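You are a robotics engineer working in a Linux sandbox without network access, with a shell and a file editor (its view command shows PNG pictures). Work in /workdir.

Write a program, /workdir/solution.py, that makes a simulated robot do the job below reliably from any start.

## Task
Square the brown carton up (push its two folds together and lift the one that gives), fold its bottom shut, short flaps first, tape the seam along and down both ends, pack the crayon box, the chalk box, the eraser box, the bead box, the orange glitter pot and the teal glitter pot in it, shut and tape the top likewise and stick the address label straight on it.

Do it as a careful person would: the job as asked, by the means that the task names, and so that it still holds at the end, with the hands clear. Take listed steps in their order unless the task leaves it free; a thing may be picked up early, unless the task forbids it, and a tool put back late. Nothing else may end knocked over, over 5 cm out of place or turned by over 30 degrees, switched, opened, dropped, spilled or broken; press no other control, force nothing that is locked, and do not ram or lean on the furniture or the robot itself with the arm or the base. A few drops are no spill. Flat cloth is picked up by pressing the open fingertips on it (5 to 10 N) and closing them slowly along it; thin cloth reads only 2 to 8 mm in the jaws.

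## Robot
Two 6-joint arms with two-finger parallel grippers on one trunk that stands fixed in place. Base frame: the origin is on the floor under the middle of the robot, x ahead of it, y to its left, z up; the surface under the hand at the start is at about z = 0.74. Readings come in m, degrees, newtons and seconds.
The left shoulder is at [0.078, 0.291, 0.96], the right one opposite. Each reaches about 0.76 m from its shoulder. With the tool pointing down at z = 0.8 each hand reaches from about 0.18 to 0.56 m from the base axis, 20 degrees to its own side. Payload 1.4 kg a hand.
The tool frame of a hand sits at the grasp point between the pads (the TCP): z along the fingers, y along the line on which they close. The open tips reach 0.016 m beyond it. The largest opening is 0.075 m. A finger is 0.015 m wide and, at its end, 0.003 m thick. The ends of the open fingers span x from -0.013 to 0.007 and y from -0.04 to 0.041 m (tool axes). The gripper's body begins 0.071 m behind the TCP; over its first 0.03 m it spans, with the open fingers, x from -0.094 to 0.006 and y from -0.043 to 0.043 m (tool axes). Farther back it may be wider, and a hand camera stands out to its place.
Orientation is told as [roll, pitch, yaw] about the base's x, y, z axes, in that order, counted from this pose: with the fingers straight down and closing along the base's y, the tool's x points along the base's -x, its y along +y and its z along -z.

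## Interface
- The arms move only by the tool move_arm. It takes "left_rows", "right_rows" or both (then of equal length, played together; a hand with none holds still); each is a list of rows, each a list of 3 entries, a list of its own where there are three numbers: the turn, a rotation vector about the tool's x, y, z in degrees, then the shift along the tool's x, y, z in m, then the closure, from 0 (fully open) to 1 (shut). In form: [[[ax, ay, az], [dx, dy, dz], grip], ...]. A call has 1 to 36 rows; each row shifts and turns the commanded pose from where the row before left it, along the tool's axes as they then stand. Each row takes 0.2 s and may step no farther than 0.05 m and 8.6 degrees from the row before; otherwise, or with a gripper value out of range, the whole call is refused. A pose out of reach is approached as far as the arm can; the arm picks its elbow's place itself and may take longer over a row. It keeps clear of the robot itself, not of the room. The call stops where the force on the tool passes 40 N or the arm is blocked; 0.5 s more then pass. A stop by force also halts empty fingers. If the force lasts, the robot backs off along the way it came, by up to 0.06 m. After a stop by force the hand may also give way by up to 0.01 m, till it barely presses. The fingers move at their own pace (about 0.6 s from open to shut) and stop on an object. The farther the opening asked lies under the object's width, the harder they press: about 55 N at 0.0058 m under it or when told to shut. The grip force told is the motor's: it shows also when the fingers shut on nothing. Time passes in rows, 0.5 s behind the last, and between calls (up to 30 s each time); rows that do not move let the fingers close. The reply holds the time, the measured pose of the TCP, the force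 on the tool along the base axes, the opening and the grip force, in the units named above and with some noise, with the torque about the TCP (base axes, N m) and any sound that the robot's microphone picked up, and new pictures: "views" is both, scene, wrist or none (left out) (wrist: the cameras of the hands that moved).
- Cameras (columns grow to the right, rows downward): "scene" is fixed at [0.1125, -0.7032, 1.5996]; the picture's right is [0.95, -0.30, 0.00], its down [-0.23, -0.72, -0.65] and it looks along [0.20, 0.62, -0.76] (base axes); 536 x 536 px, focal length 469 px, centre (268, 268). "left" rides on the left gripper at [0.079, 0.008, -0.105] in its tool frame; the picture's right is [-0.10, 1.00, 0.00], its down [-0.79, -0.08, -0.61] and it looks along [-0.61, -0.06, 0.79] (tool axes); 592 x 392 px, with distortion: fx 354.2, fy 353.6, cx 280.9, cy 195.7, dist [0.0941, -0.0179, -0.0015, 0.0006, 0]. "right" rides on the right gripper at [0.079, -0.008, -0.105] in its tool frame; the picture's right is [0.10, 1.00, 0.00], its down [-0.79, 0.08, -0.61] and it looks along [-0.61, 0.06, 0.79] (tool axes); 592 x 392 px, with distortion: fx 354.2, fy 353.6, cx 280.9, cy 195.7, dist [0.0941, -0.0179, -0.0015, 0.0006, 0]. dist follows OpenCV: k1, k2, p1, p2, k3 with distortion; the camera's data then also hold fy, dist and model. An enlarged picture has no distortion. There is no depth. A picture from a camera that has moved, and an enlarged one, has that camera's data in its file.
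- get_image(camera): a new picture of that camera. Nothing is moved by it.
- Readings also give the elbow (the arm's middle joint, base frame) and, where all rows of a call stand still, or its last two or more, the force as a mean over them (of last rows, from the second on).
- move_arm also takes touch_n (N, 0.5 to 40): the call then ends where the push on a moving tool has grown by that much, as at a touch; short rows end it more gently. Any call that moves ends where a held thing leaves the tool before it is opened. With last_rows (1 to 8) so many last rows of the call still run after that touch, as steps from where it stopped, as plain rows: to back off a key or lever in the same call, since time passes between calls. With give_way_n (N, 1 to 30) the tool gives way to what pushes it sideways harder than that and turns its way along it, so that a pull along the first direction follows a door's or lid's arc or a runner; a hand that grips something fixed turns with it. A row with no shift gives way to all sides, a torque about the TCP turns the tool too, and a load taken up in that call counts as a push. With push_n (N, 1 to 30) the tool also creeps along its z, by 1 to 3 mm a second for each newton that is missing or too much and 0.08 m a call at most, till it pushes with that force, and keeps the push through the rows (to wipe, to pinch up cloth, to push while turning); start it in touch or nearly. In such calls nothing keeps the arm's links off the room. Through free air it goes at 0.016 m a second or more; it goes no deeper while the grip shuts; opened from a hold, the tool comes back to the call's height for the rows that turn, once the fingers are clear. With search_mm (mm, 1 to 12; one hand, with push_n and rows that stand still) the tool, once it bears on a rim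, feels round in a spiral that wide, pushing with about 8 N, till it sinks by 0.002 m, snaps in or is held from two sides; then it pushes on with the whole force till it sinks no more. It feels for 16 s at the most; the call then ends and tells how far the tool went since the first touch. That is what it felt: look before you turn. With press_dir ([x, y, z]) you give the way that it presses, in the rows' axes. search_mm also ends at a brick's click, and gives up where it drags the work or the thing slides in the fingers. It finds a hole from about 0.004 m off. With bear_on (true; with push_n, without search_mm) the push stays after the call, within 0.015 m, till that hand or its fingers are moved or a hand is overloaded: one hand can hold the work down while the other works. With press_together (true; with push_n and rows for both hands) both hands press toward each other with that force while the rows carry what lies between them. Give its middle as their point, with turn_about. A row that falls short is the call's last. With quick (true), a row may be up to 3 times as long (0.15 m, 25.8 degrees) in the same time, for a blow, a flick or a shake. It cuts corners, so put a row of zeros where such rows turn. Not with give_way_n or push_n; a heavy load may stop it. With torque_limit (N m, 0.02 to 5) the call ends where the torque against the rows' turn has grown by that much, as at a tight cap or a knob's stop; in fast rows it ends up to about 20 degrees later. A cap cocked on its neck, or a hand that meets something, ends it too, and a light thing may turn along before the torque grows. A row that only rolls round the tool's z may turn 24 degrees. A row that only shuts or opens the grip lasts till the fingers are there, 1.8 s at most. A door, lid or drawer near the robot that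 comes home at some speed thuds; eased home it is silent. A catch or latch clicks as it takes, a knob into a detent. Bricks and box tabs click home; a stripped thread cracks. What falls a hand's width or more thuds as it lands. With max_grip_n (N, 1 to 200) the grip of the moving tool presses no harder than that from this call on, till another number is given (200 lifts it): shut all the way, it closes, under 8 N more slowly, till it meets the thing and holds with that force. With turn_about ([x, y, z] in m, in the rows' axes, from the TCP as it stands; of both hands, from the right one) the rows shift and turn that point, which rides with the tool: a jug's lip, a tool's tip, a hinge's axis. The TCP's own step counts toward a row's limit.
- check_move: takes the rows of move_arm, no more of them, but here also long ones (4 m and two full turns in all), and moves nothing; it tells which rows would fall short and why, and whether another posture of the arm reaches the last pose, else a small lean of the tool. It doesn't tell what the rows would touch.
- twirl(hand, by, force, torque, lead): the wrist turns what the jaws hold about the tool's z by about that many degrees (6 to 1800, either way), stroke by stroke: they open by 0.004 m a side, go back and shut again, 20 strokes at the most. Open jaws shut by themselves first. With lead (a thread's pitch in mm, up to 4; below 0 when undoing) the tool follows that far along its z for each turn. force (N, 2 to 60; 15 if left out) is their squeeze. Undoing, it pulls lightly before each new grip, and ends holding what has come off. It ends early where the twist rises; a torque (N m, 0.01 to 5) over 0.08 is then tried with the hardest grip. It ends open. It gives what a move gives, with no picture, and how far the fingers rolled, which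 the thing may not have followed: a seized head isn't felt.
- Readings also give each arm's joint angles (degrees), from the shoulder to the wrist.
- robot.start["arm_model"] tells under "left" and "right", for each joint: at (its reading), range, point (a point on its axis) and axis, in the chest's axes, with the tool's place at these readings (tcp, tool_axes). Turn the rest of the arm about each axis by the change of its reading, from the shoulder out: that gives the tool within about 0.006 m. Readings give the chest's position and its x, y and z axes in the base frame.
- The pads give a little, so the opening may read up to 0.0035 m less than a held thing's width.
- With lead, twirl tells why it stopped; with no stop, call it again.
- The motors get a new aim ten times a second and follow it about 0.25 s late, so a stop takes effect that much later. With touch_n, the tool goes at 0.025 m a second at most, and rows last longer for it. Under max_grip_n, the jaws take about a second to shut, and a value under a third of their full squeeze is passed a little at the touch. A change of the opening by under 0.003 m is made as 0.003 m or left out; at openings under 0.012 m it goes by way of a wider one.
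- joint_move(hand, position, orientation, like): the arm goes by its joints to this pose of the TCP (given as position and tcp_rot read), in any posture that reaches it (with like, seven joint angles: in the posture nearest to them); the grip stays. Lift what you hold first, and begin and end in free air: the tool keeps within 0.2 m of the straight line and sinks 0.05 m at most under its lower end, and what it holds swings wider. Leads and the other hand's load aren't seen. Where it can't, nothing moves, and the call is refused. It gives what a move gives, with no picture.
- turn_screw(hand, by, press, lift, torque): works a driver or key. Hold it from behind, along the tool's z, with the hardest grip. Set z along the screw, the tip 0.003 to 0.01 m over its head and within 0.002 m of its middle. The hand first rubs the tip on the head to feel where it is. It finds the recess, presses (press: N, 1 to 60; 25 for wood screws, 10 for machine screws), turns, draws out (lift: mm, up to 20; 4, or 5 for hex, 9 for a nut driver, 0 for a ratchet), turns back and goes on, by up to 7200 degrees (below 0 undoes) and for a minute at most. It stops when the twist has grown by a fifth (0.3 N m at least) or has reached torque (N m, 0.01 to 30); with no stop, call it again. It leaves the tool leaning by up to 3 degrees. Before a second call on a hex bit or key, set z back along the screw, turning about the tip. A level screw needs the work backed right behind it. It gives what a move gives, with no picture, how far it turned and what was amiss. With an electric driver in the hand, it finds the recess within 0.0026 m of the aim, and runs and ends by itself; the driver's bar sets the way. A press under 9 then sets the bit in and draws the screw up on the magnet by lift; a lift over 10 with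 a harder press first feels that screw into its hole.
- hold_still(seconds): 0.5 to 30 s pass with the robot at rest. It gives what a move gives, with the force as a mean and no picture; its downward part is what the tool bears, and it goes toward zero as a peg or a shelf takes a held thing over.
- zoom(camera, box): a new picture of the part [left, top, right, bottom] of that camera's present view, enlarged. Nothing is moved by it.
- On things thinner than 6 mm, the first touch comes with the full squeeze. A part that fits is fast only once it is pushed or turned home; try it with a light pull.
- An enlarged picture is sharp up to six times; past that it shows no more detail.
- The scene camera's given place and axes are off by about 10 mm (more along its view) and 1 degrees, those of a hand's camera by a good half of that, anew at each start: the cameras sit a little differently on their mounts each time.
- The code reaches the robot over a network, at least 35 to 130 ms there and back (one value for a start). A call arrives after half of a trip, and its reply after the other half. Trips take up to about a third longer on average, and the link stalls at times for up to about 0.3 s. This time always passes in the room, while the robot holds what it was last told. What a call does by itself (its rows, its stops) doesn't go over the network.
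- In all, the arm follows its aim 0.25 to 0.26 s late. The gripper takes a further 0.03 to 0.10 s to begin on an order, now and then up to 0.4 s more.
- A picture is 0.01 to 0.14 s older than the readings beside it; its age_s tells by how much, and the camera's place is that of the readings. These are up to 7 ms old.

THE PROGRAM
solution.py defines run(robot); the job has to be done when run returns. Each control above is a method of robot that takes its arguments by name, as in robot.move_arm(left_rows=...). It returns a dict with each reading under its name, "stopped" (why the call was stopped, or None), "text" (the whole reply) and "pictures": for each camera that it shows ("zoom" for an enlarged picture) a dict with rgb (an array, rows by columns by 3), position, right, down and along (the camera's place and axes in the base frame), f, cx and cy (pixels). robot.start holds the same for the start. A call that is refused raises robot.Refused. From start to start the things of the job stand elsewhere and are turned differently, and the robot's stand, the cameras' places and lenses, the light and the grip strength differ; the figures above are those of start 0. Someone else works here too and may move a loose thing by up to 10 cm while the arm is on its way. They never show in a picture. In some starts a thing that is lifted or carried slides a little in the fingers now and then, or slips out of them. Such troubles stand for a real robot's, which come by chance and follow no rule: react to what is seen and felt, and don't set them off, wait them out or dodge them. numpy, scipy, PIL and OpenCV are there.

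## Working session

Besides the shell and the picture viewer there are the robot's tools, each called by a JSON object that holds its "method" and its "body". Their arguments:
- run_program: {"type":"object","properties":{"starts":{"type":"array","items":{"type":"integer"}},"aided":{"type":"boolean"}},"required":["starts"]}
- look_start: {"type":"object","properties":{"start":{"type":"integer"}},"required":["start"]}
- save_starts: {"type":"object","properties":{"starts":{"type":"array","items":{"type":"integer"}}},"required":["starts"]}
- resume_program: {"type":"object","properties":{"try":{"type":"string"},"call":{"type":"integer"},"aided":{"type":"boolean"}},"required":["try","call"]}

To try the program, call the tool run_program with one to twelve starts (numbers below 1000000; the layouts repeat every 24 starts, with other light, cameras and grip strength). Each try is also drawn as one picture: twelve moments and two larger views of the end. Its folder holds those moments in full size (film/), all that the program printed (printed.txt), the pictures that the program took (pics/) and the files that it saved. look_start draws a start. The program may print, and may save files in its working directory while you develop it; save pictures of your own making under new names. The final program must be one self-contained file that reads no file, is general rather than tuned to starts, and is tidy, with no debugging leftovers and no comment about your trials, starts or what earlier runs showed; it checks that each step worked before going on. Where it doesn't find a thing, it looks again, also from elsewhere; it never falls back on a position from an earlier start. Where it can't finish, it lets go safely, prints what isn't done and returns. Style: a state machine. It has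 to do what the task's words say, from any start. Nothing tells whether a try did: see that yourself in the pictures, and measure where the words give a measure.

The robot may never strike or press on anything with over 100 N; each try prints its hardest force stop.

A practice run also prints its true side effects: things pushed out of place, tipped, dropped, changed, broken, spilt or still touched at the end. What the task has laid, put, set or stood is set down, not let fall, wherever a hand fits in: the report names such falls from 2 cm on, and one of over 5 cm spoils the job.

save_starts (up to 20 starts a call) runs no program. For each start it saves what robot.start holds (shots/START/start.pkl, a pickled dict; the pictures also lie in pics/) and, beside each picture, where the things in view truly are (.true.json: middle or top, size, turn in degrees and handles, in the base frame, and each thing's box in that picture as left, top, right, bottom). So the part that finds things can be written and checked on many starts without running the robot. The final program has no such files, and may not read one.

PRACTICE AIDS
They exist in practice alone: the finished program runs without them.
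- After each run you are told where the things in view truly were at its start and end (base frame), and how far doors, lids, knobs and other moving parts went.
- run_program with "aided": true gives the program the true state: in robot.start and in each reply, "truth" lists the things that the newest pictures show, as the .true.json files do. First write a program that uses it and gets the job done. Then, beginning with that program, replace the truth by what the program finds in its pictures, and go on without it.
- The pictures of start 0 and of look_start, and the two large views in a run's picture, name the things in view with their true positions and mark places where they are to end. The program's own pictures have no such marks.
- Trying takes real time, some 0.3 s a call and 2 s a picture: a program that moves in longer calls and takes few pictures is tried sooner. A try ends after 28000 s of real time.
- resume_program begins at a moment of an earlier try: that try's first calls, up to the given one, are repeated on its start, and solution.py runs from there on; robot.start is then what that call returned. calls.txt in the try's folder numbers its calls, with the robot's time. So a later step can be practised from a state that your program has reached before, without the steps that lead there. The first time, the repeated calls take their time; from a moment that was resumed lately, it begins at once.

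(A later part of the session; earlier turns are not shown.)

```bash
cd /workdir && d=runs/164_start308; ls $d | head -60; grep -a -n "TROUBLE" $d/log.txt; sed -n 290,312p $d/calls.txt | cut -c1-260; n=$(grep -a -n "TROUBLE" $d/log.txt | head -1 | cut -d: -f1); sed -n "$((n-25)),$((n+20))p" $d/log.txt | cut -c1-260
```

```text
calls.txt
ck_0000_find_carton.pkl
ck_0015_calibrate.pkl
ck_0085_survey.pkl
ck_0090_shift_gun.pkl
ck_0109_make_room.pkl
ck_0132_make_room.pkl
ck_0166_make_room.pkl
ck_0167_place_flat.pkl
ck_0186_place_flat.pkl
ck_0187_square.pkl
ck_0201_stand_up.pkl
ck_0211_true_up.pkl
ck_0224_crease.pkl
ck_0236_crease.pkl
ck_0237_centre.pkl
ck_0237_fold.pkl
ck_0296_tape.pkl
ck_0303_review.pkl
ck_0316_centre.pkl
ck_0335_centre.pkl
ck_0349_centre.pkl
ck_0365_centre.pkl
ck_0377_centre.pkl
ck_0377_fold.pkl
ck_0409_tape.pkl
ck_0475_check_tape.pkl
ck_0485_turn.pkl
d0015_card0.pkl
d0089_card0.pkl
d0093_gun0.pkl
d0108_gun0.pkl
d0112_teal_glitter_pot0.pkl
d0112_teal_glitter_pot1.pkl
d0136_teal_glitter_pot0.pkl
d0140_teal_glitter_pot0.pkl
d0143_teal_glitter_pot0.pkl
d0143_teal_glitter_pot1.pkl
d0204_stand_up0.pkl
d0212_true_up0.pkl
d0225_crease0.pkl
d0237_crease0.pkl
d0252_fold0.pkl
d0252_fold1.pkl
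d0267_fold0.pkl
d0267_fold1.pkl
d0273_fold0.pkl
d0273_fold1.pkl
d0288_fold0.pkl
d0288_fold1.pkl
d0294_fold0.pkl
d0294_fold1.pkl
d0307_gun0.pkl
d0316_review0.pkl
d0316_review1.pkl
d0316_review2.pkl
d0335_centre0.pkl
d0349_centre0.pkl
d0365_centre0.pkl
d0377_centre0.pkl
33:TROUBLE make_room the teal glitter pot is not held @make_room:3128>take:3112
133:TROUBLE tape test: gun forgotten @fake:3589
290 543.4 s move_arm
291 544.4 s move_arm
292 545.4 s move_arm
293 545.4 s get_image
294 545.5 s zoom
295 553.1 s move_arm
296 555.3 s move_arm
297 555.4 s zoom
298 557.2 s move_arm
299 558.0 s move_arm
300 560.1 s move_arm
301 562.2 s move_arm
302 567.5 s move_arm
303 572.1 s move_arm
304 572.2 s zoom
305 572.2 s zoom
306 572.3 s zoom
307 572.4 s zoom
308 572.8 s zoom
309 578.7 s move_arm
310 579.7 s hold_still
311 579.8 s get_image
312 585.8 s move_arm
   #89 card (772,46) -3 o0.76 c1.61 s0.71 
   #89 gun (480,-164) 2 o0.84 c1.56 s1.00 err (2,0) 0 old
   #89 feeder (547,-350) 16 o0.99 c1.75 s1.00 err (-3,3) 0
   #89 crayon box (653,128) 32 o0.51 c1.64 s1.00 err (-3,-1) 1
   #89 chalk box (445,491) -12 o0.40 c1.29 s1.00 err (-2,-6) 0
   #89 eraser box (708,471) 12 o0.52 c1.64 s1.00 err (-3,-4) 0
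   #89 bead box (714,334) 137 o0.49 c1.63 s1.00 err (-3,-3) 1
   #89 orange glitter pot (595,423) 0 o0.53 c1.62 s1.00 err (-2,-5) 0
   #89 teal glitter pot (426,365) 0 o0.54 c1.51 s1.00 err (-2,-5) 0
   #90 flat (442,106) -94.0
  squaring rooms (-2,-1,-2,0,-3,4,2,0,1,-2,5,5,3,7,4,12)
  work [ 0.47  -0.05   0.861] flat [0.442 0.106 0.74 ] -94 -> [0.45 0.08 0.74] -80
== shift_gun #90 t122 wall 135
  gun grip 0 0.1 (38) (38)
   #93 gun (480,-167) 2 o0.88 c1.58 s0.52 err (2,-3) 0
#100 t154 gun r (423,-187,742) e(-2,0,-3) r(0,0,0) f(1,0,-3) w22 F8 L(22,-8,-13)
  gun rest [ 0.345 -0.525  0.74 ] 50 31 25 40
   #108 gun (345,-526) 51 o0.87 c1.53 s0.48 err (1,2) 1
== make_room #109 t179 wall 189
   #112 teal glitter pot (427,369) 0 o0.67 c1.60 s1.93 err (-1,-1) 0
  grip teal glitter pot False Grip(turn=0, along=0, height=0.028, tilt=4, skew=0, lean=0) 36
   gone? 24834 0.14
#127 t200 shut l (424,369,764) e(-2,0,-4) r(0,0,0) f(0,0,-2) w0 F6 L(20,-7,-6)
#128 t201 trouble l (427,369,822) e(0,0,-6) r(0,0,0) f(-1,-1,8) w0 F2 L(-10,-9,10) | r (131,-605,933) e(0,0,-1) r(0,0,0) f(-1,0,6) w40 F2 L(-10,-9,10)
   #129 trouble T(445,127,729) -4 tilt90  Kw:178 Lw:2 in (410,186,818) -94.0
TROUBLE make_room the teal glitter pot is not held @make_room:3128>take:3112
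== make_room #132 t206 wall 214
   #136 teal glitter pot (368,289) 0 o0.53 c0.54 s1.00 err (7,-34) 0
   #140 teal glitter pot (360,320) 0 o0.89 c1.74 s1.00 err (-1,-3) 0
   #143 teal glitter pot (360,320) 0 o0.59 c1.50 s1.68 err (-1,-3) 0
  grip teal glitter pot False Grip(turn=0, along=0, height=0.028, tilt=4, skew=0, lean=0) 20
   gone? 24843 0.11
#156 t237 shut l (359,320,767) e(0,0,-1) r(0,0,0) f(0,0,-6) w37 F5 L(12,9,-11)
  aside [0.35 0.38 0.74] -15 (39,43,39)
== make_room #166 t252 wall 260
== place_flat #167 t255 wall 262
   #168 flat (442,106) -94.0
  attitudes (31,28,27) (21,0,-98) (21,0,-98)
  attitudes (39,39,39) (21,0,-98) (21,0,-98)
  slide 3 of 3 (-150,-90,12,150,-90,12) (55,40,28)
#176 t274 drag l (360,262,752) e(-2,0,0) r(0,1,0) f(2,0,-13) w0 F7 L(14,9,-15) | r (342,-39,753) e(0,-2,1) r(0,0,0) f(1,1,-12) w0 F9 L(16,9,-15)
#177 t276 drag l (346,253,751) e(-2,14,-1) r(3,1,0) f(1,-3,-2) w0 F6 L(-10,9,-15) | r (357,-48,753) e(-7,13,1) r(3,1,1) f(2,-1,-7) w0 F9 L(16,0,-15)
#178 t277 drag l (332,221,751) e(-4,9,-1) r(2,0,0) f(1,-3,-3) w0 F6 L(-10,9,-15) | r (386,-75,754) e(-1,8,2) r(2,0,0) f(1,-2,-6) w0 F9 L(16,-9,-6)
#179 t278 drag l (331,221,751) e(-4,9,-1) r(2,0,0) f(1,-4,-3) w0 F6 L(-10,9,-15) | r (386,-75,754) e(-1,8,2) r(2,0,1) f(2,-2,-7) w0 F9 L(16,-9,-6)
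#180 t278 drag l (331,221,751) e(-4,9,-1) r(2,0,0) f(1,-4,-3) w0 F5 L(-10,9,-15) | r (387,-76,754) e(-1,8,2) r(2,0,1) f(2,-3,-7) w0 F9 L(16,-9,-6)
#181 t279 drag l (331,220,751) e(-4,8,-1) r(2,1,1) f(1,-4,-3) w0 F5 L(-10,9,-15) | r (388,-76,754) e(0,7,2) r(2,0,1) f(2,-3,-7) w0 F8 L(16,-9,-6)
```

```bash
cd /workdir && cat src/g2_flaps.py; cat dev/devlib.py | head -150
```

```text
# ---------------------------------------------------------------- folding flaps
#
# The empty carton is so light that a push from the side tips or drags it. So a flap is either pinched
# and turned, or pressed from above with the slanted edge of the shut fingers (the claw).

Key = namedtuple("Key", "angle lean width radius centred aside", defaults=(False, 0.0))
TOE, BALL, ARCH, HEEL = vec((-.0105, 0, .016), (-.025, 0, -.012), (-.064, 0, -.043), (-.091, 0, -.052))
SPAN = .07, -62, 1
STANCES = [(y / 1000, skew, swing) for y in range(-20, 21, 5) for skew in range(0, 25, 3) for swing in range(-15, 11, 5)]


def astride(carton, side, hold, key):
    """The tool pose whose outer fingertip lies on a flap at the key's angle, or whose jaws are centred on it.

    A hold is the place along the hinge, the hand's skew along the hinge and which way round it is."""
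    along, skew, flip = hold
    R = carton.flap_frame(side, 1, key.lean).R
    point = carton.flap_frame(side, 1, key.angle) @ vec(-SKIN, along + key.aside, key.radius)
    return tip_at(point + R[:, 0] * (SKIN if key.centred else max(key.width / 2, SKIN)),
                  R @ axes(vec(0, sin(skew), -cos(skew)), y=flip * X))


def holds(low, high):
    return [(along / 100, skew, flip) for along in range(low, high + 1) for skew in range(-64, 65, 4) for flip in (1, -1)]


def clear_of(angle, width=.045):
    return Key(angle, angle, width, .09, True)


def pinch_keys(start, *angles, radius=.045):
    return [clear_of(start), Key(start, start, .045, radius, True)] + [Key(a, a, 0, radius) for a in angles]


def best_hold(body, hand, side, keys, cartons, options, partners=(None,)):
    """The hold with the most room for all keys, and its poses. The last carton and partner go on to the end."""
    cartons, partners = (list(given) + [given[-1]] * len(keys) for given in (cartons, partners))
    rooms = np.transpose([body.ease(hand, stack([astride(carton, side, hold, key) for hold in options]),
                                    [TABLE_TOP] + carton.flaps_up(side), width=key.width, partner=partner)
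                          for key, carton, partner in zip(keys, cartons, partners)])
    best = np.argmin(crowding(rooms) + [.2 * abs(skew) + 200 * abs(along) for along, skew, _ in options])
    log("  hold", hand, "NFRL"[side], options[best], ints(rooms[best]))
    return options[best], [astride(carton, side, options[best], key) for key, carton in zip(keys, cartons)]


def claw(carton, side, stance, angle, radius, part, tilt):
    """The tool pose that lays a part of the claw on a short flap, the toe toward the near end."""
    y, skew, swing = stance
    point = carton.flap_frame(side, 1, angle) @ vec(-SKIN, 0, radius) + y * carton.pose.R[:, 1]
    skew = skew + 170 * max(point[2] - carton.hinge(side).p[2], 0) + .25 * (40 - tilt)
    R = carton.pose.R @ rot(Z, swing) @ rot(X, skew) @ pointing(180, tilt, 180)
    return Pose(point - R @ part, R)


def far_keys(start, *ends):
    return ([(start, FLAP + .02, ARCH, 40)] + [(a, FLAP, ARCH, 40) for a in np.linspace(start, max(68, start + 6), 4)]
            + [(angle, radius, HEEL, 40) for angle, radius in ends])


def near_keys(start):
    return ([(start, FLAP + .02, BALL, 30)] + [(a, FLAP, BALL, 30) for a in np.linspace(start, max(45, start + 6), 4)]
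            + [(max(62, start + 12), .05, TOE, 30), (74, .052, TOE, 27), (83, .052, TOE, 24)])


def best_stance(body, carton, side, keys, obstacles, liking=lambda stance: 0):
    ways = [[claw(carton, side, stance, *key) for key in keys] for stance in STANCES]
    rooms = body.ease("right", stack([pose for way in ways for pose in way]), obstacles, width=0).reshape(len(ways), -1)
    best = np.argmin(crowding(rooms) + [liking(o) + .5 * o[1] + .3 * abs(o[2]) for o in STANCES])
    log("  stance", "NF"[side], STANCES[best], ints(rooms[best]))
    return STANCES[best], ways[best]


def press_flap(body, carton, side, keys, way):
    """Lead the claw from above a short flap down onto it, mostly downward so that the table holds the carton."""
    def force(angle, radius, part, _):
        lean = np.interp(angle, (60, 92), (13, 5)) if part is TOE else np.clip(90 - angle, 0, 15)
        size = (.003 * angle + .06) / radius if part is TOE else min(3 / sin(max(angle, 0) + lean), 7)
        return size * (sin(lean) * carton.hinge(side).R[:, 0] - cos(lean) * Z)

    body.right.presses_at = (BALL + 2 * TOE) / 3 if side == NEAR else ARCH
    body.approach("right", way[0], 1, 0)
    body.move(right=way[1], speed=.06)
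    body.bear("right", [(pose, force(*key)) for pose, key in zip(way[2:], keys[2:])], vec(.15, .15, 1))


def lean_far_flap(body, carton, shapes=()):
    """Pinch the far flap and lean it in.

    With shapes, the left hand pinches the left flap, and both hands first lead the tube through these."""
    count, cartons = len(shapes), [carton, carton, *shapes]
    keys = pinch_keys(carton.upper[FAR], *[0] * count, 25, 55) + [Key(28, 28, .045, .045, True), clear_of(28)]
    _, right = best_hold(body, "right", FAR, keys, cartons, holds(-4, 4))
    body.approach("right", right[0], closure(.045), 0)
    body.move(right=[right[1], 1, 1, 1, 1], speed=.08)
    if shapes:
        partners = body.right.angles(stack([right[1], *right[1:]]))
        keys = pinch_keys(carton.upper[LEFT], *[0] * (count + 3), radius=.057) + [clear_of(0)]
        _, left = best_hold(body, "left", LEFT, keys, cartons, holds(-9, -5), partners)
        body.approach("left", left[0], closure(.045), 0)
        body.move(left=[left[1], 1, 1, 1, 1], speed=.08); dbg("both")
        body.move(left[2:2 + count], right[2:2 + count], speed=.06, spin=20); dbg("squared")
    body.move(right=[(right[-4], -1.5 * Z), right[-3], (right[-2], FREE)] + [closure(.045)] * 3 + [right[-1]], speed=.08, spin=30)
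    if shapes:
        body.move(left=[closure(.045)] * 3 + [left[-1]], speed=.08)


def truing_shapes(carton, goal):
    """The tube on its way to the goal: sheared beyond square, the more the more it has sprung back, and then square."""
    beyond = np.clip(90 + 2.2 * (90 - carton.corner), 60, 126)
    opening = [goal._replace(pose=carton.pose.toward(goal.pose, part), corner=carton.corner + part * (90 - carton.corner))
               for part in (1 / 3, 2 / 3)]
    return opening + [goal._replace(pose=goal.pose.turned(rot(Z, .7 * (90 - corner)), goal.pose.p), corner=corner)
                      for corner in (90, (90 + beyond) / 2, beyond, (90 + beyond) / 2, 90)]


def crease_far_flap(body, carton):
    """Bend the far flap so far in that it stays between the long ones and keeps the tube square."""
    keys = far_keys(carton.upper[FAR], (90, .05), (108, .05))
    stance, way = best_stance(body, carton, FAR, keys, carton.flaps_up(FAR))
    press_flap(body, carton, FAR, keys, way)
    body.move(right=[(claw(carton, FAR, stance, 75, .05, HEEL, 40), FREE), way[2], way[0]], speed=.1)


def spanning(carton, start):
    """Poses and forces of open jaws that press the right flap down from this angle and end on both long flaps."""
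    keys = (start - 10, .06, 0), (start + 8, .06, 2), (start / 2 + 45, .058, 4), (78, .054, 4), (90, .05, 4)
    return [(astride(carton, RIGHT, SPAN, Key(angle, 0, .07, radius)), force * carton.flap_frame(RIGHT, 1, angle).R[:, 0])
            for angle, radius, force in keys]


def hold_shut(body, eyes, carton):
    """Press the right flap down and hold both long flaps with the left hand's open jaws."""
    for _ in range(3):
        body.approach("left", spanning(carton, 30)[0][0].shifted(.025 * Z), closure(.07), 0)
        carton = eyes.glance(carton, "left", bend=(0, 0, 10, 0))
        if carton.upper[RIGHT] < 15:
            break
        way = spanning(carton, np.clip(carton.upper[RIGHT], 20, 45))
        body.move(left=[*way, -14 * Z], speed=.06); dbg("both")
        if norm(body.left.lag) < .02 and body.left.lag[2] < .012:
            body.things["carton"] = carton._replace(upper=SHUT)
            return body.things["carton"]
        body.move(left=[(pose, FREE) for pose, _ in way[::-2]] + [way[0][0].shifted(.025 * Z)], speed=.1)
    raise Trouble("the last flap does not go down")


class Folding:
    """The plan for shutting the upper flaps, and its steps."""

    def __init__(self, body, eyes, carton):
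        self.body, self.eyes, self.carton = body, eyes, carton
        longs = [carton.flap(LEFT), carton.flap(RIGHT)]
        self.foot_keys = far_keys(min(carton.upper[FAR], 56), (90, .046), (96, .045), (97, .052))
        stance, self.foot = best_stance(body, carton, FAR, self.foot_keys, longs, lambda o: 4000 * o[0] - 2 * o[2])
        self.lift = [claw(carton, FAR, stance, *key, 40)
                     for key in ((80, .05, HEEL), (45, FLAP, ARCH), (25, FLAP + .035, ARCH))]
        self.toe_keys = near_keys(min(carton.upper[NEAR], 50))
        _, self.toe = best_stance(body, carton, NEAR, self.toe_keys, longs, lambda o: 4000 * o[0])
        q = body.right.angles(stack([self.toe[-1], self.foot[-1], self.lift[-1]]))

        start = min(carton.upper[LEFT], 52)
        pinned, away = (75, Key(75, 75, .02, .05, True, -.035)) if carton.lower == OPEN else (69, clear_of(69, .02))
        keys = pinch_keys(start, *np.maximum((15, 33, 52, pinned), start)) + [away]
        hold, self.turn = best_hold(body, "left", LEFT, keys, [self.shut(NEAR, FAR)], holds(-9, -7), q[[0, 1, 1, 1, 2]])
        self.fork = [astride(carton, LEFT, (along,) + hold[1:], Key(0, 0, .035, radius, True))
                     for along, radius in ((-.078, .05), (-.07, .012), (-.068, -.006))]

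        self.lean = self.leaning()
        span, body.right.presses_at = [pose for pose, _ in spanning(carton, 30)], TIP
        pin = [carton.on_flap(LEFT, angle, radius, .06) for angle, radius in ((pinned, .051), (90, .044))]
        partners = body.left.angles(stack([*self.turn[5:], *self.lean[::2], self.lean[1].turned(rot(Z, 9), pin[1]),
                                           span[0].shifted(.025 * Z), span[0], span[-1]]))
        R = body.attitude("right", [pin[0] + .03 * Z, *pin], [carton.flap(RIGHT, 1, angle) for angle in (0, 20, 40, 52, 64)],
                          [[carton.flap(LEFT, 1, angle)] for angle in (pinned - 9, pinned - 5, 90)], partners, 30, -13 * Z)
        self.pin, self.pinned = [tip_at(point, R) for point in pin], pinned

    def shut(self, *sides):
        return self.carton.folded(sides, 90)

    def leaning(self, partner=None):
        """The left hand's poses for leaning the right flap in."""
        start = min(self.carton.upper[RIGHT], 45)
        keys = pinch_keys(start, *np.maximum((20, 45, 68), start)) + [Key(38, 38, .03, .045, True), clear_of(38)]
        options = [(along, skew, 1) for along in (.08, .09) for skew in range(-72, -55, 4)]
        return best_hold(self.body, "left", RIGHT, keys, [self.shut(NEAR, FAR, LEFT)], options, [partner])[1]

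    def follow(self, guess, **doubt):
        """See where the carton has slid to, and take the plan along."""
        pose = self.eyes.glance(guess, "left", **doubt).pose
        shift, self.carton = pose @ self.carton.pose.inverse(), self.carton._replace(pose=pose)
        for poses in (self.foot, self.lift, self.turn, self.fork, self.lean, self.pin):
            poses[:] = [shift @ pose for pose in poses]

    def short_flaps(self):
        """The right claw folds the near flap, a left finger takes it over, and the claw then stands on both."""
        body = self.body
        press_flap(body, self.carton, NEAR, self.toe_keys, self.toe); dbg("near")
        body.things["carton"] = self.shut(NEAR)
        body.approach("left", self.turn[0], closure(.035), 0)
        self.follow(self.shut(NEAR), bend=(10, 0, 0, 4))
        body.move([self.fork[0], (self.fork[1], -1 * Z), (self.fork[2], -5 * Z)], speed=.06); dbg("fork")
        body.move(right=[(self.toe[-2].shifted(.012 * Z), FREE), self.toe[3]], speed=.1); dbg("off")
        press_flap(body, self.carton, FAR, self.foot_keys[:-1], self.foot[:-1]); dbg("toe")
        body.right.presses_at = (TOE + HEEL) / 2
        body.move((self.turn[1], FREE), (self.foot[-1], -5 * Z), speed=.08); dbg("foot")
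        if body.right.lag[2] > .014:
            raise Trouble("the short flaps do not go down")
        self.follow(self.shut(NEAR, FAR), bend=(0, 0, 0, 4))

    def set_pin(self):
        """Press a right fingertip on the left flap, anew if the soft arm strays; give the shift that makes up for that."""
        body, trim = self.body, np.zeros(3)
        body.right.presses_at = TIP
        body.approach("right", self.pin[0].shifted(.03 * Z), 1, 0)
        for again in (True, True, False):
            body.move(right=(self.pin[0].shifted(trim), -6 * Z), speed=.06); arms("pin", ["right"])
            astray = (body.right.tip - self.pin[0] @ TIP) * vec(1, 1, 0)
            if abs(astray @ self.carton.pose.R[:, 1]) < .005 or not again:
                return trim
            trim = trim - astray
            body.move(right=(self.pin[0].shifted(trim + .025 * Z), FREE), speed=.08)

    def left_flap(self):
        """The left hand turns the left flap over the short ones, and a right fingertip pins it."""
        body, footed = self.body, self.body.right.force.any()
        if not footed:
            body.approach("left", self.turn[0], closure(.035), 0)
        body.move(left=[self.turn[1], 1, 1, 1, 1, self.turn[2], (self.turn[3], -4 * Z)], speed=.05, spin=25)
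        if not body.left.pinching:
            raise Trouble("the left flap is not between the jaws")
        if footed:
            body.move(right=[(pose, FREE) for pose in self.lift], speed=.08, spin=25)
        body.bear("left", [(pose, -6 * Z) for pose in self.turn[4:6]], vec(.5, .5, 1)); dbg("68")
        if norm(body.left.lag) > .018 or not body.left.pinching:
            raise Trouble("the left flap does not turn")
        self.follow(self.shut(NEAR, FAR).folded([LEFT], self.pinned), bend=(0, 0, 0, 4))
        trim = self.set_pin(); dbg("on")
        body.move(left=[(closure(.02), FREE)] * 2 + [self.turn[6], drawn_back(self.turn[6], .02)], speed=.08); dbg("out")
        body.move(right=(self.pin[1].shifted(trim), -6 * Z), speed=.04); arms("flat")
        body.move(right=-13 * Z); dbg("pinned")
        body.things["carton"] = self.shut(NEAR, FAR, LEFT)
        if abs(body.right.lag[2]) > .012:
            raise Trouble("the left flap does not go down")

    def right_flap(self):
        """The left hand leans the right flap in, presses it down and holds both long flaps with its open jaws."""
        body = self.body
        body.approach("left", self.lean[0].shifted(.015 * Z), closure(.045), 0)
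        self.follow(self.shut(NEAR, FAR, LEFT), bend=(0, 0, 5, 0))
        if norm(body.right.tip - self.pin[1] @ TIP) > .028:
            raise Trouble("the left flap has slipped from under the finger")
        lean = self.leaning(body.right.q)
        body.move(left=[*lean[:2], 1, 1, 1, 1, *lean[2:6], *[closure(.045)] * 3, lean[6]], speed=.08, spin=30); dbg("leaned")
        body.things["carton"] = self.shut(NEAR, FAR, LEFT).folded([RIGHT], 32)
        carton = hold_shut(body, self.eyes, body.things["carton"])
        body.move(right=[FREE, body.right.aimed.shifted(.04 * Z)], speed=.1)
        return carton

# ======== development harness
import base64, pickle, time, traceback, zlib, inspect
np.set_printoptions(precision=3, suppress=True, linewidth=220)
LOG = open('log.txt', 'w')
TROUBLES = []
Arm.felt = property(lambda a: a.force_for(a.strain - a.bias_for(a.q, np.zeros(3))))
def log(*a):
    if a and isinstance(a[0], str) and a[0] == 'TROUBLE':
        TROUBLES.append(a); arms('trouble'); snap('trouble', None if 'carton' in SPY.job.body.things else vec(.45, 0, .8), .35)
    print(*a, file=LOG, flush=True)
def where(e):
    return '@' + '>'.join('%s:%d' % (f.name, f.lineno) for f in traceback.extract_tb(e.__traceback__)[1:]) if isinstance(e, Trouble) else traceback.format_exc()
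RESUME = None
class Spy:
    def __init__(self, robot, calls=0):
        self._r = robot; self.start = robot.start; self.Refused = robot.Refused; self.calls = calls; self.truth = {}; self.clock = robot.start.get('clock', 0); self.job = None; self.verbose = False; self.last = robot.start
        self.note(robot.start)
    def note(self, r):
        self.clock = r.get('clock', self.clock)
        for t in r.get('truth') or []:
            self.truth[t['name']] = dict(t, call=self.calls)
        if 'left_position' in r: self.last = r
    def __getattr__(self, name):
        f = getattr(self._r, name)
        def call(**k):
            r = f(**k); self.calls += 1; self.note(r)
            extra = [l for l in r['text'].split('\n') if name not in ('zoom', 'get_image') and not l.startswith(('left_', 'right_', 'chest', 'clock', 'left joints allow', 'right joints allow', 'truth', 'stops so far'))]
            if r['stopped'] or extra: log('  #%d t%.0f %s !!' % (self.calls, self.clock, name), r['stopped'] or '', ' ; '.join(extra)[:300])
            return r
        return call
SPY = None
def arms(tag='', hands=HANDS):
    b = SPY.job.body
    log('#%d t%.0f %s' % (SPY.calls, SPY.clock, tag), ' | '.join('%s %s e%s r%s f%s w%.0f F%.0f L%s' % (h[0], ints(1000 * b.arms[h].tip), ints(1000 * (b.arms[h].tip - b.arms[h].aimed @ TIP)), ints(rotvec(b.arms[h].pose.R @ b.arms[h].aimed.R.T)), ints(b.arms[h].felt), 1000*b.arms[h].width, norm(SPY.last[h+'_wrist_force']), ints(10*b.arms[h].lead[1:4])) for h in hands))
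def ints(v):
    return '(' + ','.join('%d' % round(x) for x in v) + ')'
def carton_truth():
    s = ''; T = SPY.truth
    for n, t in sorted(T.items(), key=lambda kv: kv[0].split()[::-1]):
        if n.startswith('brown carton') and 'now' in t and t['call'] >= SPY.calls - 1:
            w = n.split()[2:]; k = w[1][0]
            if k == 'w' or abs(t['now']) > 4: s += ' %s%s:%.0f' % (dict(back='K', front='F', left='L', right='R')[w[0]], k, t['now'])
    b = T.get('brown carton inside')
    return s + (' in %s %s' % (ints(1000 * vec(*b['top'])), b.get('yaw')) if b and b['call'] >= SPY.calls - 1 else '')
def keep(c, tag='', parts=(), points=()):
    im = np.clip(c.rgb, 0, 255).astype(np.uint8)[..., ::-1].copy()
    for part in parts: cv2.polylines(im, [cv2.convexHull(np.rint(16 * np.clip(c.project(part), -2000, 3000)).astype(np.int32))], True, (255, 0, 255), 1, cv2.LINE_AA, 4)
    cv2.imwrite('s%04d_%s.jpg' % (SPY.calls, str(tag).replace(' ', '_')), im, [1, 88])
def dump(cam, tag, **more):
    d = dict(rgb=cv2.imencode('.jpg', np.clip(cam.rgb, 0, 255).astype(np.uint8), [1, 96])[1], p=cam.pose.p, R=cam.pose.R, f=cam.f, c=cam.c, dist=cam.dist, call=SPY.calls, truth=SPY.truth,
             q={h: (a.q, a.errors, a.width) for h, a in SPY.job.body.arms.items()}, **{k: pack(v) for k, v in more.items()})
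    pickle.dump(d, open('d%04d_%s.pkl' % (SPY.calls, str(tag).replace(' ', '_')), 'wb'))
def true_place(name):
    t = SPY.truth.get({'gun': 'red tape gun', 'feeder': 'address label', 'card': 'leaflet'}.get(name, name))
    if not t or 'yaw' not in t: return None, ''
    P = level(*t['centre'][:2], TABLE, t['yaw'] + (90 if name in ('feeder', 'card') else 0))
    return (P @ level(-.0965, 0, 0, 0) if name == 'card' else P), ('' if t['call'] >= SPY.calls - 2 else ' old') + (' tilt %s' % t['tilt'] if t.get('tilt', 0) > 5 and name != 'card' else '')
def seen(name, fit, cameras, guess=None, doubt=None):
    if name == 'flat':
        return log('   #%d flat' % SPY.calls, ints(1000 * fit.p[:2]), round(fit.yaw, 1))
    q = 'o%.2f c%.2f s%.2f' % fit[1:]; F = fit.found
    if name == 'carton':
        log('   #%d carton' % SPY.calls, *(() if F is None else (ints(1000 * F.pose.p), round(F.pose.yaw), 'th%.0f' % F.corner, ints(F.upper))), q, '|', carton_truth())
        for k, c in enumerate(cameras): keep(c, SPY.job.state + str(k), [] if F is None else panel_corners(F)); dump(c, SPY.job.state + str(k), guess=guess, doubt={a: b for a, b in doubt.items() if a != 'board'}, found=F)
        return
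    if name == 'label':
        for c in cameras: keep(c, 'label_fit', [] if F is None else [brick((*-LABEL / 2, 0), (*LABEL / 2, 0), F)]); dump(c, 'label_fit', place=guess, found=F)
        return log('   #%d label' % SPY.calls, *(() if F is None else (ints(1000 * guess.local(F.p)), round(wrap(F.yaw - guess.yaw), 1))), q)
    T, note = true_place(name); e = ''
    if T is not None and F is not None: e = 'err %s %d%s' % (ints(1000 * (F.p - T.p)[:2]), 0 if 'pot' in name else round(wrap(F.yaw - T.yaw, 180 if name in GOODS else 360)), note)
    log('   #%d %s' % (SPY.calls, name), *(() if F is None else (ints(1000 * F.p[:2]), round(F.yaw))), q, e)
    if SPY.job.state not in ('survey', 'find_carton') or name == 'card':
        for k, c in enumerate(cameras):
            keep(c, '%s%d' % (name, k), [] if F is None else [p for l in layers_at(LOOKS[name], F) for p in l]); dump(c, '%s%d' % (name, k), found=F)
def snap(tag='', at=None, size=.26):
    job = SPY.job; C = job.body.things.get('carton')
    c = job.body.look(C.pose.p + .03 * Z if at is None else at, size); log('   #%d %s' % (SPY.calls, tag), true_pose(), carton_truth()); keep(c, tag); return c
def true_pose():
    F = true_frame(None)
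    return '' if F is None else 'T%s %d%s' % (ints(1000 * F.p), round(wrap(heading(F.R[:, 1]) - 90, 180)), '' if abs(F.R[2, 2]) > .998 else ' tilt%d' % round(np.degrees(np.arccos(abs(F.R[2, 2])))))
SNAPS = False
def dbg(t):
    if not SNAPS: return arms(t)
    b = SPY.job.body; C = b.things.get('carton'); c = b.look(C.pose.p + .03 * Z, .26); keep(c, t); F = true_frame(None)
    if F is not None and abs(F.R[2, 2]) > .9: G = level(*F.p, wrap(heading(F.R[:, 1]) - 90 + 38, 180) - 38)
    else: G = BASE
    log('#%d %s' % (SPY.calls, t), ' | '.join('%s %s e%s r%.0f f%s w%.0f' % (h[0], ints(1000 * G.local(a.tip)), ints(1000 * (a.tip - a.aimed @ TIP) @ G.R), norm(rotvec(a.pose.R @ a.aimed.R.T)), ints(a.felt @ G.R), 1000 * a.width) for h, a in b.arms.items() if norm(a.aimed.p - b.parks[h].p) > .03), true_pose(), carton_truth())
def fitlog(tag, guess, **doubt):
    c = SPY.job.body.look(guess.pose.p + .03 * Z, .26); f = locate_carton([c], guess, **{**dict(spread=.015, turn=8, shear=10, bend=(8, 15, 8, 8)), **doubt}); F = f.found
    log('   #%d %s' % (SPY.calls, tag), ints(1000 * F.pose.p), round(F.pose.yaw), 'th%.0f' % F.corner, ints(F.upper), 'o%.2f c%.2f s%.2f' % f[1:], '|', carton_truth()); keep(c, tag, panel_corners(F)); return F
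def tape_views(job, C):
    body = job.body; dump(body.look(C.pose.p + .04 * Z, .15), 'tape_top', carton=C)
    for h, x in (('left', -1), ('right', 1)):
        c = body.view(h, C.pose @ vec(x * .11, 0, .02), .22, C.pose.R @ vec(x, 0, .5)); keep(c, 'tape_' + h); dump(c, 'tape_' + h, carton=C); body.park(h)
def inside_view(job):
    C = job.carton
    for n in GOODS:
        t = SPY.truth.get(n)
        if t and PACK[n] not in job.todo and t['call'] >= SPY.calls - 1: log('      ', n, ints(1000 * C.pose.local(t['centre'])), round(wrap(t['yaw'] - C.pose.yaw, 180)), t.get('tilt'))
    if not set(PACK.values()) & set(job.todo):
        c = job.body.view('left', C.pose.p, .3); keep(c, 'inside'); dump(c, 'inside', carton=C)
def label_view(job, A, tag):
    F = A.label if tag == 'taken' else A.place if tag == 'laid' else label_place(job.carton)
    c = job.body.look(F.p, .15); keep(c, 'label_' + tag); dump(c, 'label_' + tag, place=F, hold=A.hold); t = SPY.truth.get('address label')
    if t and t['call'] == SPY.calls: log('    label', tag, ints(1000 * F.local(vec(*t['centre']))), 'yaw %.1f' % wrap(t['yaw'] + 90 - F.yaw, 180), 'tilt', t['tilt'])
def pack(o):
    if isinstance(o, tuple) and hasattr(o, '_fields'): return ('__nt__', type(o).__name__, [pack(v) for v in o])
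    if isinstance(o, dict): return {k: pack(v) for k, v in o.items()}
    if isinstance(o, list): return [pack(v) for v in o]
    if isinstance(o, tuple): return ('__t__', [pack(v) for v in o])
    if hasattr(o, '__dict__') and type(o).__name__ in globals(): return ('__o__', type(o).__name__, pack({k: v for k, v in o.__dict__.items() if k not in ('robot', 'left', 'right') and not (k == 'body' and type(o).__name__ != 'Job')}))
    return o
def checkpoint():
    job = SPY.job; job.body.scene.rgb = np.zeros(job.body.scene.rgb.shape, np.uint8)
    open('ck_%04d_%s.pkl' % (SPY.calls, job.state), 'wb').write(zlib.compress(pickle.dumps((SPY.calls, pack(job), SPY.truth))))
    log('== %s #%d t%.0f wall %.0f' % (job.state, SPY.calls, SPY.clock, time.time() - T0))
def unpack_state(o):
    if isinstance(o, dict): return {k: unpack_state(v) for k, v in o.items()}
    if isinstance(o, list): return [unpack_state(v) for v in o]
    if isinstance(o, tuple):
        if o[0] == '__nt__': return globals()[o[1]](*unpack_state(o[2]))
        if o[0] == '__t__': return tuple(unpack_state(o[1]))
        x = object.__new__(globals()[o[1]]); x.__dict__.update(unpack_state(o[2])); return x
    return o
def begin(robot):
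    global SPY, T0
    T0 = time.time()
    if RESUME:
        import os; clock = robot.start.get('clock')
        if clock is None: log('no clock', os.getcwd(), list(robot.start), robot.start['text'][:200]); m = re.search(r'clock: ([\d.]+)', robot.start['text']); clock = float(m.group(1)) if m else 0
        calls, packed, truth = pickle.loads(zlib.decompress(base64.b64decode(RESUME[min(RESUME, key=lambda t: abs(t - clock))])))
        SPY = Spy(robot, calls); job = unpack_state(packed); body = job.eyes.body = job.body; body.robot = SPY; body.heard = ''; SPY.truth = {**truth, **SPY.truth}
        body.left, body.right = body.arms['left'], body.arms['right']; job.visits = Counter(job.visits)
        for a in body.arms.values(): a.astray = getattr(a, 'astray', False)
        if not hasattr(body, 'parks'): body.parks = {h: body.parking(h) for h in HANDS}
        if not hasattr(job, 'labelling'): job.labelling = None
        if job.labelling: job.labelling.body = body
        for n, pl in job.eyes.places.items():
            if n == 'feeder': body.things[n] = outline_of(n, pl)
        if 'left_position' in robot.start: body.read(robot.start)
    else:
        SPY = Spy(robot); job = Job(SPY)
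    SPY.job = job
    return job
def drive(job, until=(), troubles=2):
    n0 = len(TROUBLES)
    seq = Counter()
    while job.state and job.state not in until and len(TROUBLES) - n0 <= troubles:
        key = (job.state, len(job.todo)); seq[key] += 1
```

```bash
cd /workdir; for s in 308 309 321; do d=runs/164_start$s; n=$(grep -a -n "gun forgotten" $d/log.txt | head -1 | cut -d: -f1); echo "--- $s"; sed -n "$((n-7)),$((n+8))p" $d/log.txt | cut -c1-230; done; sed -n 150,175p dev/devlib.py | cut -c1-220; cat dev/off.py | head -40
```

```text
--- 308
#289 t539 leaned l (416,-19,974) e(4,-2,-5) r(0,0,0) f(-4,6,3) w45 F3 L(-10,-9,10) | r (562,-55,911) e(-3,0,-1) r(-1,0,0) f(1,1,-14) w0 F16 L(10,9,-10)
   #294 carton (489,-50,861) -37 th90 (90,90,38,90) o0.93 c1.70 s1.08 |  Kb:90 Fb:37 Lb:90 Rb:90 Kw:91 Lw:89 Rw:89 in (489,-48,901) -36.0
#295 t553 both l (442,-10,919) e(4,-8,9) r(-2,-1,0) f(1,0,-15) w70 F17 L(10,9,-10) | r (562,-55,911) e(-3,0,-1) r(-1,0,0) f(1,1,-14) w0 F14 L(10,9,-10)
== tape #296 t555 wall 703
== tape #296 t555 wall 703
#296 t555 trouble l (442,-10,919) e(4,-8,9) r(-2,-1,0) f(1,0,-14) w70 F17 L(10,9,-10) | r (574,-50,970) e(9,5,18) r(1,-4,0) f(-1,-1,-2) w0 F8 L(10,-9,10)
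   #297 trouble T(490,-48,861) -36  Kb:90 Fb:90 Lb:90 Rb:90 Kw:91 Lw:89 Rw:89 in (489,-47,901) -36.0
TROUBLE tape test: gun forgotten @fake:3589
== review #303 t572 wall 723
   #307 gun (345,-522) 52 o0.76 c1.24 s0.98 err (1,6) 2
   #316 carton (482,77,861) -60 th92 (86,84,53,52) o0.93 c1.72 s2.34 |  Kb:52 Fb:49 Lb:87 Rb:88 Kw:91 Lw:89 in (484,80,901) -60.0
== centre #316 t597 wall 752
  attitudes (14,16,18,17,17,17,17,17) (-15,-85,-50) (-15,-85,-50)
  attitudes (18,22,23,21,20,19,18,18) (48,82,-31) (48,82,-31)
  slide 8 of 8 (-20,79,-15,-20,-79,-15) (126,126,126,124,128,128,127,127)
#324 t627 clamp l (540,131,834) e(-3,-4,-13) r(0,2,0) f(-7,-5,2) w0 F10 L(-10,9,-10) | r (399,52,846) e(-1,-1,0) r(0,0,0) f(6,3,-1) w0 F12 L(15,-9,10)
--- 309
#296 t565 leaned l (405,-14,978) e(2,-2,0) r(0,0,1) f(-6,7,4) w45 F5 L(-10,-9,10) | r (551,-46,909) e(-8,0,-3) r(-1,1,1) f(2,1,-15) w0 F15 L(10,9,-9)
   #302 carton (478,-45,861) -37 th90 (90,90,40,90) o0.91 c1.65 s0.56 |  Kb:90 Fb:37 Lb:90 Rb:90 Kw:91 Lw:89 Rw:89 in (477,-39,901) -36.0
#303 t582 both l (427,-7,918) e(0,-11,9) r(-3,-1,-1) f(1,0,-15) w70 F15 L(10,9,-10) | r (552,-46,909) e(-7,0,-3) r(-1,1,0) f(2,1,-15) w0 F14 L(10,9,-9)
== tape #304 t584 wall 745
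== tape #304 t584 wall 745
#304 t584 trouble l (428,-6,918) e(1,-10,9) r(-2,-1,-1) f(1,0,-15) w70 F16 L(10,9,-10) | r (562,-42,962) e(4,4,11) r(1,-3,0) f(-1,-1,-2) w0 F10 L(10,-9,10)
   #305 trouble T(479,-39,861) -37  Kb:90 Fb:90 Lb:90 Rb:90 Kw:91 Lw:89 Rw:89 in (478,-38,901) -36.0
TROUBLE tape test: gun forgotten @fake:3589
== review #311 t601 wall 766
   #315 gun (361,-585) 5 o0.99 c1.60 s0.41 err (-1,14) -19
   #324 carton (517,176,861) -48 th91 (51,55,56,47) o0.95 c1.78 s2.31 |  Kb:44 Fb:49 Lb:88 Rb:87 Lw:89 Rw:89 in (517,180,901) -48.0
== centre #324 t623 wall 798
  attitudes (20,21,22,23,23,22,22,21,21,20,19,19,18) (43,-75,-50) (43,-75,-50)
  attitudes (16,19,20,18,17,17,16,16,15,14,14,13,13) (17,94,-31) (15,85,-50)
  slide 13 of 13 (-109,0,-15,109,0,-15) (115,109,104,99,93,88,83,78,73,67,62,57,52)
#333 t657 clamp l (444,259,848) e(2,-1,1) r(0,0,0) f(6,-7,-1) w0 F9 L(10,-3,-10) | r (591,92,838) e(-2,2,-9) r(0,1,0) f(-5,7,1) w0 F12 L(-10,9,-10)
--- 321
#308 t566 leaned l (399,-27,976) e(2,0,-3) r(0,0,1) f(-4,6,3) w44 F2 L(-10,-9,10) | r (553,-62,912) e(0,3,0) r(0,-1,0) f(1,0,-15) w0 F15 L(10,9,-10)
   #314 carton (472,-60,861) -39 th90 (90,90,43,90) o0.85 c1.62 s0.70 |  Kb:90 Fb:40 Lb:90 Rb:90 Kw:91 Lw:89 Rw:89 in (470,-61,901) -38.0
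#315 t582 both l (422,-17,918) e(-1,-7,9) r(-2,-1,-1) f(4,-3,-18) w69 F17 L(10,13,-10) | r (553,-62,912) e(1,3,0) r(0,-1,0) f(1,0,-15) w0 F13 L(10,9,-10)
== tape #316 t584 wall 772
== tape #316 t584 wall 772
#316 t584 trouble l (422,-17,918) e(0,-7,9) r(-2,-1,0) f(4,-3,-17) w69 F16 L(10,13,-10) | r (558,-60,958) e(6,4,6) r(1,-2,0) f(-2,-1,-1) w0 F8 L(10,-9,10)
   #317 trouble T(471,-62,861) -39  Kb:90 Fb:90 Lb:90 Rb:90 Kw:91 Lw:89 Rw:89 in (470,-61,901) -38.0
TROUBLE tape test: gun forgotten @fake:3589
== review #323 t600 wall 790
   #327 gun (525,-457) 88 o1.00 c1.59 s0.51 err (24,3) 38 old
   #336 carton (466,130,861) -73 th91 (-21,85,50,47) o0.94 c1.64 s2.43 |  Kb:45 Fb:48 Lb:87 Rb:87 Kw:90 Lw:90 Rw:90 in (467,125,901) -73.0
== centre #336 t622 wall 822
  attitudes (9,10,10,8,8,7,6) (48,-82,-31) (48,-82,-31)
  attitudes (26,25,24,23,22,20,19) (15,85,-50) (15,85,-50)
  slide 7 of 10 (-109,0,-15,109,0,-15) (101,98,94,97,91,85,80)
#344 t655 clamp l (432,233,845) e(-1,-3,-1) r(0,0,0) f(2,-8,-1) w0 F9 L(10,9,-17) | r (494,22,841) e(-6,0,-6) r(0,1,0) f(-1,11,-1) w0 F10 L(16,9,-10)
        key = (job.state, len(job.todo)); seq[key] += 1
        if seq[key] > dict(make_room=9, place_flat=6, turn=7, pack=8, crease=6, centre=7, stand_up=6, label=7).get(job.state, 4): print('loop', key); break
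        checkpoint(); job.step()
    checkpoint()
def run(robot):
    job = begin(robot)
    try:
        experiment(job, job.body)
    except Exception:
        log(traceback.format_exc()); print('failed:', traceback.format_exc()[-120:])
    log('end #%d t%.0f wall %.0f' % (SPY.calls, SPY.clock, time.time() - T0), job.todo); print('state', job.state, 'todo', len(job.todo))
def true_frame(guess):
    """The carton's true frame (z toward the bottom flaps) from the newest picture's truth."""
    T = {n[13:]: t for n, t in SPY.truth.items() if n.startswith('brown carton') and t['call'] == SPY.calls and 'centre' in t}
    walls = {'front': (-SHORT / 2 * Y, Y, .0465), 'back': (SHORT / 2 * Y, -Y, .0465), 'left': (-LONG / 2 * X, X, .0425), 'right': (LONG / 2 * X, -X, .0425)}
    a, b = [], []
    for n, t in T.items():
        w = n.split() or ['front', 'wall']; c, inw, h = walls[w[0]]
        if w[1] != 'wall': c = c + (-1 if w[1] == 'top' else 1) * Z * (h + .0375 * cos(t['now'])) + inw * .0375 * sin(t['now'])
        a.append(c); b.append(t['centre'])
    if len(a) < 3: return None
    a, b = np.array(a), np.array(b); R, _ = Rotation.align_vectors(b - b.mean(0), a - a.mean(0)); R = R.as_matrix()
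    return Pose(b.mean(0) - R @ a.mean(0), R)
import sys,json,glob,pickle; sys.path.insert(0,'/workdir/tmp')
from lib import *
np.set_printoptions(precision=3, suppress=True, linewidth=200)
class FakeRobot:
    def __init__(s,n=12): s.start=pickle.load(open('/workdir/shots/%d/start.pkl'%n,'rb'))
def fake_body():
    b=Body(FakeRobot())
    for h,a in b.arms.items(): a.q=a.aim=a.angles(b.parks[h])
    return b
def truth(n):
    T={}
    for f in sorted(glob.glob('/workdir/shots/%d/pics/*.true.json'%n)):
        j=json.load(open(f))
        for t in (j['things'] if isinstance(j,dict) else j): T[t['name']]=t
    return T
def log(*a): print(*a)
def ints(v): return '(' + ','.join('%d' % round(x) for x in v) + ')'
import lib; lib.log=log
def why(b,h,poses,obstacles=(),width=None):
    out=[]
    for P in poses:
        q=b.arms[h].angles(P); m,r=b.arms[h].balls(q[None],width); s='j%s:%.0f'%(ints(q),room_in_joints(q))
        if len(obstacles):
            d=np.array([distance_to(o,m[0])-r for o in obstacles]); k=np.unravel_index(d.argmin(),d.shape); s+=' o%d b%d %.0f'%(k[0],k[1],1000*d.min())
        out.append(s)
    print('   ',' | '.join(out))
lib.ints=ints; lib.dbg=lib.arms=lambda *a,**k: None
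EDGE={0:.18,1:.25,2:.20,3:.26,4:.33,5:.31,6:.30,7:.29,8:.27,9:.26,10:.27,11:.34,12:.24,13:.20,14:.30,15:.31,16:.22,17:.38,18:.31,19:.19,20:.30,21:.30,22:.2,23:.21}
def work_spot_of(n):
    x=float(np.clip(.47,EDGE[n]+.125,max(EDGE[n]+.30,.45))); return x,-.05-.5*max(x-.47,0),-38
def flat_truth(T):
    if 'brown carton' in T: t=T['brown carton']; return level(*t['centre'][:2],TABLE,t['yaw'])@level(.0732,0,0,0)
    t=T['brown carton back wall']; return level(*t['centre'][:2],TABLE,heading(t['axis'])+90)@level(-.0765,0,0,0)
import zlib
def _unpack(o):
    if isinstance(o, dict): return {k: _unpack(v) for k, v in o.items()}
    if isinstance(o, list): return [_unpack(v) for v in o]
    if isinstance(o, tuple):
        if o[0] == '__nt__': return getattr(lib,o[1])(*_unpack(o[2]))
        if o[0] == '__t__': return tuple(_unpack(o[1]))
```

```bash
cd /workdir && sed -n 40,70p dev/off.py; cat src/f_carton.py | head -110; grep -n "def read" -A28 src/b_arm.py; grep -n "def pinching" -B2 -A6 src/b_arm.py
```

```text
        if o[0] == '__t__': return tuple(_unpack(o[1]))
        x = object.__new__(getattr(lib,o[1])); x.__dict__.update(_unpack(o[2])); return x
    return o
def load_job(path):
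    calls, packed, truth = pickle.loads(zlib.decompress(open(glob.glob('/workdir/runs/'+path+'*')[0],'rb').read()))
    job=_unpack(packed); b=job.eyes.body=job.body; b.left,b.right=b.arms['left'],b.arms['right']; b.parks={h:b.parking(h) for h in HANDS}; return job


# ---------------------------------------------------------------- the opened carton

LONG, SHORT, FLAP, SKIN = .2135, .1535, .075, .0018
NEAR, FAR, RIGHT, LEFT = range(4)
HINGE_HEIGHT = (.0425, .0425, .0465, .0465)
HALF_WIDTH = (SHORT / 2, SHORT / 2, LONG / 2, LONG / 2)
SLIT = .0035
END, WALL = LONG / 2 + SKIN, SHORT / 2 + SKIN


class Carton(namedtuple("Carton", "pose corner upper lower")):
    """The carton about its middle: x along the long walls, z toward the flaps being worked on.

    `corner` is the angle between its walls. `upper` and `lower` hold the angles of the flaps at the
    two ends (0 open, 90 shut), named as they stand for taping: the short ones NEAR and FAR, then
    the long ones RIGHT and LEFT."""

    def hinge(self, side, end=1):
        """A flap's hinge: x points into the carton, z along the open flap."""
        across = SHORT / 2 * vec(cos(self.corner), sin(self.corner), 0)
        place, yaw = [(-LONG / 2 * X, self.corner - 90), (LONG / 2 * X, self.corner + 90),
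                      (-across, 90), (across, -90)][side]
        turn = rot(Z, yaw) if end > 0 else rot(Z, yaw) @ rot(X, 180)
        return self.pose @ Pose(place + end * HINGE_HEIGHT[side] * Z, turn)

    def flap_frame(self, side, end=1, angle=None):
        angle = (self.upper if end > 0 else self.lower)[side] if angle is None else angle
        return self.hinge(side, end) @ Pose(np.zeros(3), rot(Y, angle))

    def flap(self, side, end=1, angle=None):
        half = HALF_WIDTH[side] - SLIT
        return block(self.flap_frame(side, end, angle), (-SKIN, -half, 0), (SKIN, half, FLAP))

    def flaps_up(self, but):
        """The upper flaps that still stand, but for one."""
        return [self.flap(side) for side in range(4) if side != but and self.upper[side] < 80]

    def wall(self, side):
        half = HALF_WIDTH[side]
        return block(self.hinge(side), (-SKIN, -half, -2 * HINGE_HEIGHT[side]), (SKIN, half, 0))

    @property
    def walls(self):
        return [self.wall(side) for side in range(4)]

    @property
    def panels(self):
        return self.walls + [self.flap(side, end) for end in (1, -1) for side in range(4)]

    @property
    def hull(self):
        """The smallest box along its own axes that holds it."""
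        points = self.pose.local(np.vstack([corners_of(panel) for panel in self.panels]))
        return block(self.pose, points.min(0), points.max(0))

    def on_flap(self, side, angle, radius=.055, along=0.0):
        """Where a fingertip is when it bears on the outside of an upper flap."""
        return self.flap_frame(side, 1, angle) @ vec(-.004, along, radius)

    def folded(self, sides, angle):
        return self._replace(upper=tuple(angle if side in sides else was for side, was in enumerate(self.upper)))


OPEN, SHUT = (0.0,) * 4, (90.0,) * 4


def standing(x, y, yaw, corner=90.0, upper=OPEN, lower=OPEN):
    """The carton standing on its lower flaps, open or shut."""
    height = HINGE_HEIGHT[LEFT] + (FLAP if lower == OPEN else SKIN)
    return Carton(level(x, y, TABLE + height, yaw), corner, upper, lower)
111:def read_pose(reply, hand):
112-    turn = Rotation.from_euler("xyz", reply[hand + "_tcp_rot"], degrees=True).as_matrix()
113-    return Pose(np.array(reply[hand + "_position"], float), turn @ DOWN)
114-
115-
116-def pointing(toward, tilt, roll=0.0):
117-    """Tool axes: straight down, then tilted so that the fingers point toward a heading, then rolled."""
118-    return rot(Z, toward) @ rot(Y, -tilt) @ DOWN @ rot(Z, roll)
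119-
120-
121-def tip_at(point, R):
122-    """The tool pose that puts the middle between the fingertips at a point."""
123-    return Pose(np.asarray(point, float) - R @ TIP, R)
124-
125-
126-def drawn_back(pose, distance):
127-    return pose.shifted(-distance * pose.R[:, 2])
128-
129-
130-def closure(width):
131-    return float(np.clip(1 - width / WIDEST, 0, 1))
132-
133-
134-class Arm:
135-    """One arm: its calibration, its last readings and what it was last told."""
136-
137-    def __init__(self, hand, reply):
138-        self.hand, self.foot = hand, vec(.06, .3 * SIDE[hand], .919)
139-        self.errors = USUAL_ERRORS.copy()
--
151:    def read(self, reply):
152-        self.q = joint_angles(self.hand, read_pose(reply, self.hand))
153-        self.width, self.joints = reply[self.hand + "_gripper_width"], list(reply[self.hand + "_joint angles"])
154-
155-    def carry(self, held=None, balls=np.zeros((0, 4)), weight=0.0, weight_at=np.zeros(3)):
156-        """Note what the hand holds: its frame in the tool's axes, balls that cover it and its weight."""
157-        frame = BASE if held is None else held
158-        self.held, self.load = held, np.c_[frame @ balls[:, :3], balls[:, 3]]
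159-        self.weight, self.weight_at, self.presses_at = weight, frame @ weight_at, TIP
160-
161-    @property
162-    def pinching(self):
163-        return self.grip == 1 and self.width > .0012
164-
165-    def pose_at(self, q):
166-        p, R, _ = true_chain(self.hand, q, self.errors)
167-        return Pose(p[0], R[0])
168-
169-    @property
170-    def strain(self):
171-        """How far each motor is behind its command."""
172-        return self.aim + self.lead + self.bias - self.q
173-
174-    def bias_for(self, q, force):
175-        """How far beyond these angles the soft motors must be sent to bear the load and press."""
176-        if not self.weight and not force.any():
177-            return np.zeros(6)
178-        return (levers(self.hand, q, self.presses_at) @ force
179-                + levers(self.hand, q, self.weight_at)[..., 2] * self.weight) / STIFFNESS
160-
161-    @property
162:    def pinching(self):
163-        return self.grip == 1 and self.width > .0012
164-
165-    def pose_at(self, q):
166-        p, R, _ = true_chain(self.hand, q, self.errors)
167-        return Pose(p[0], R[0])
168-
```

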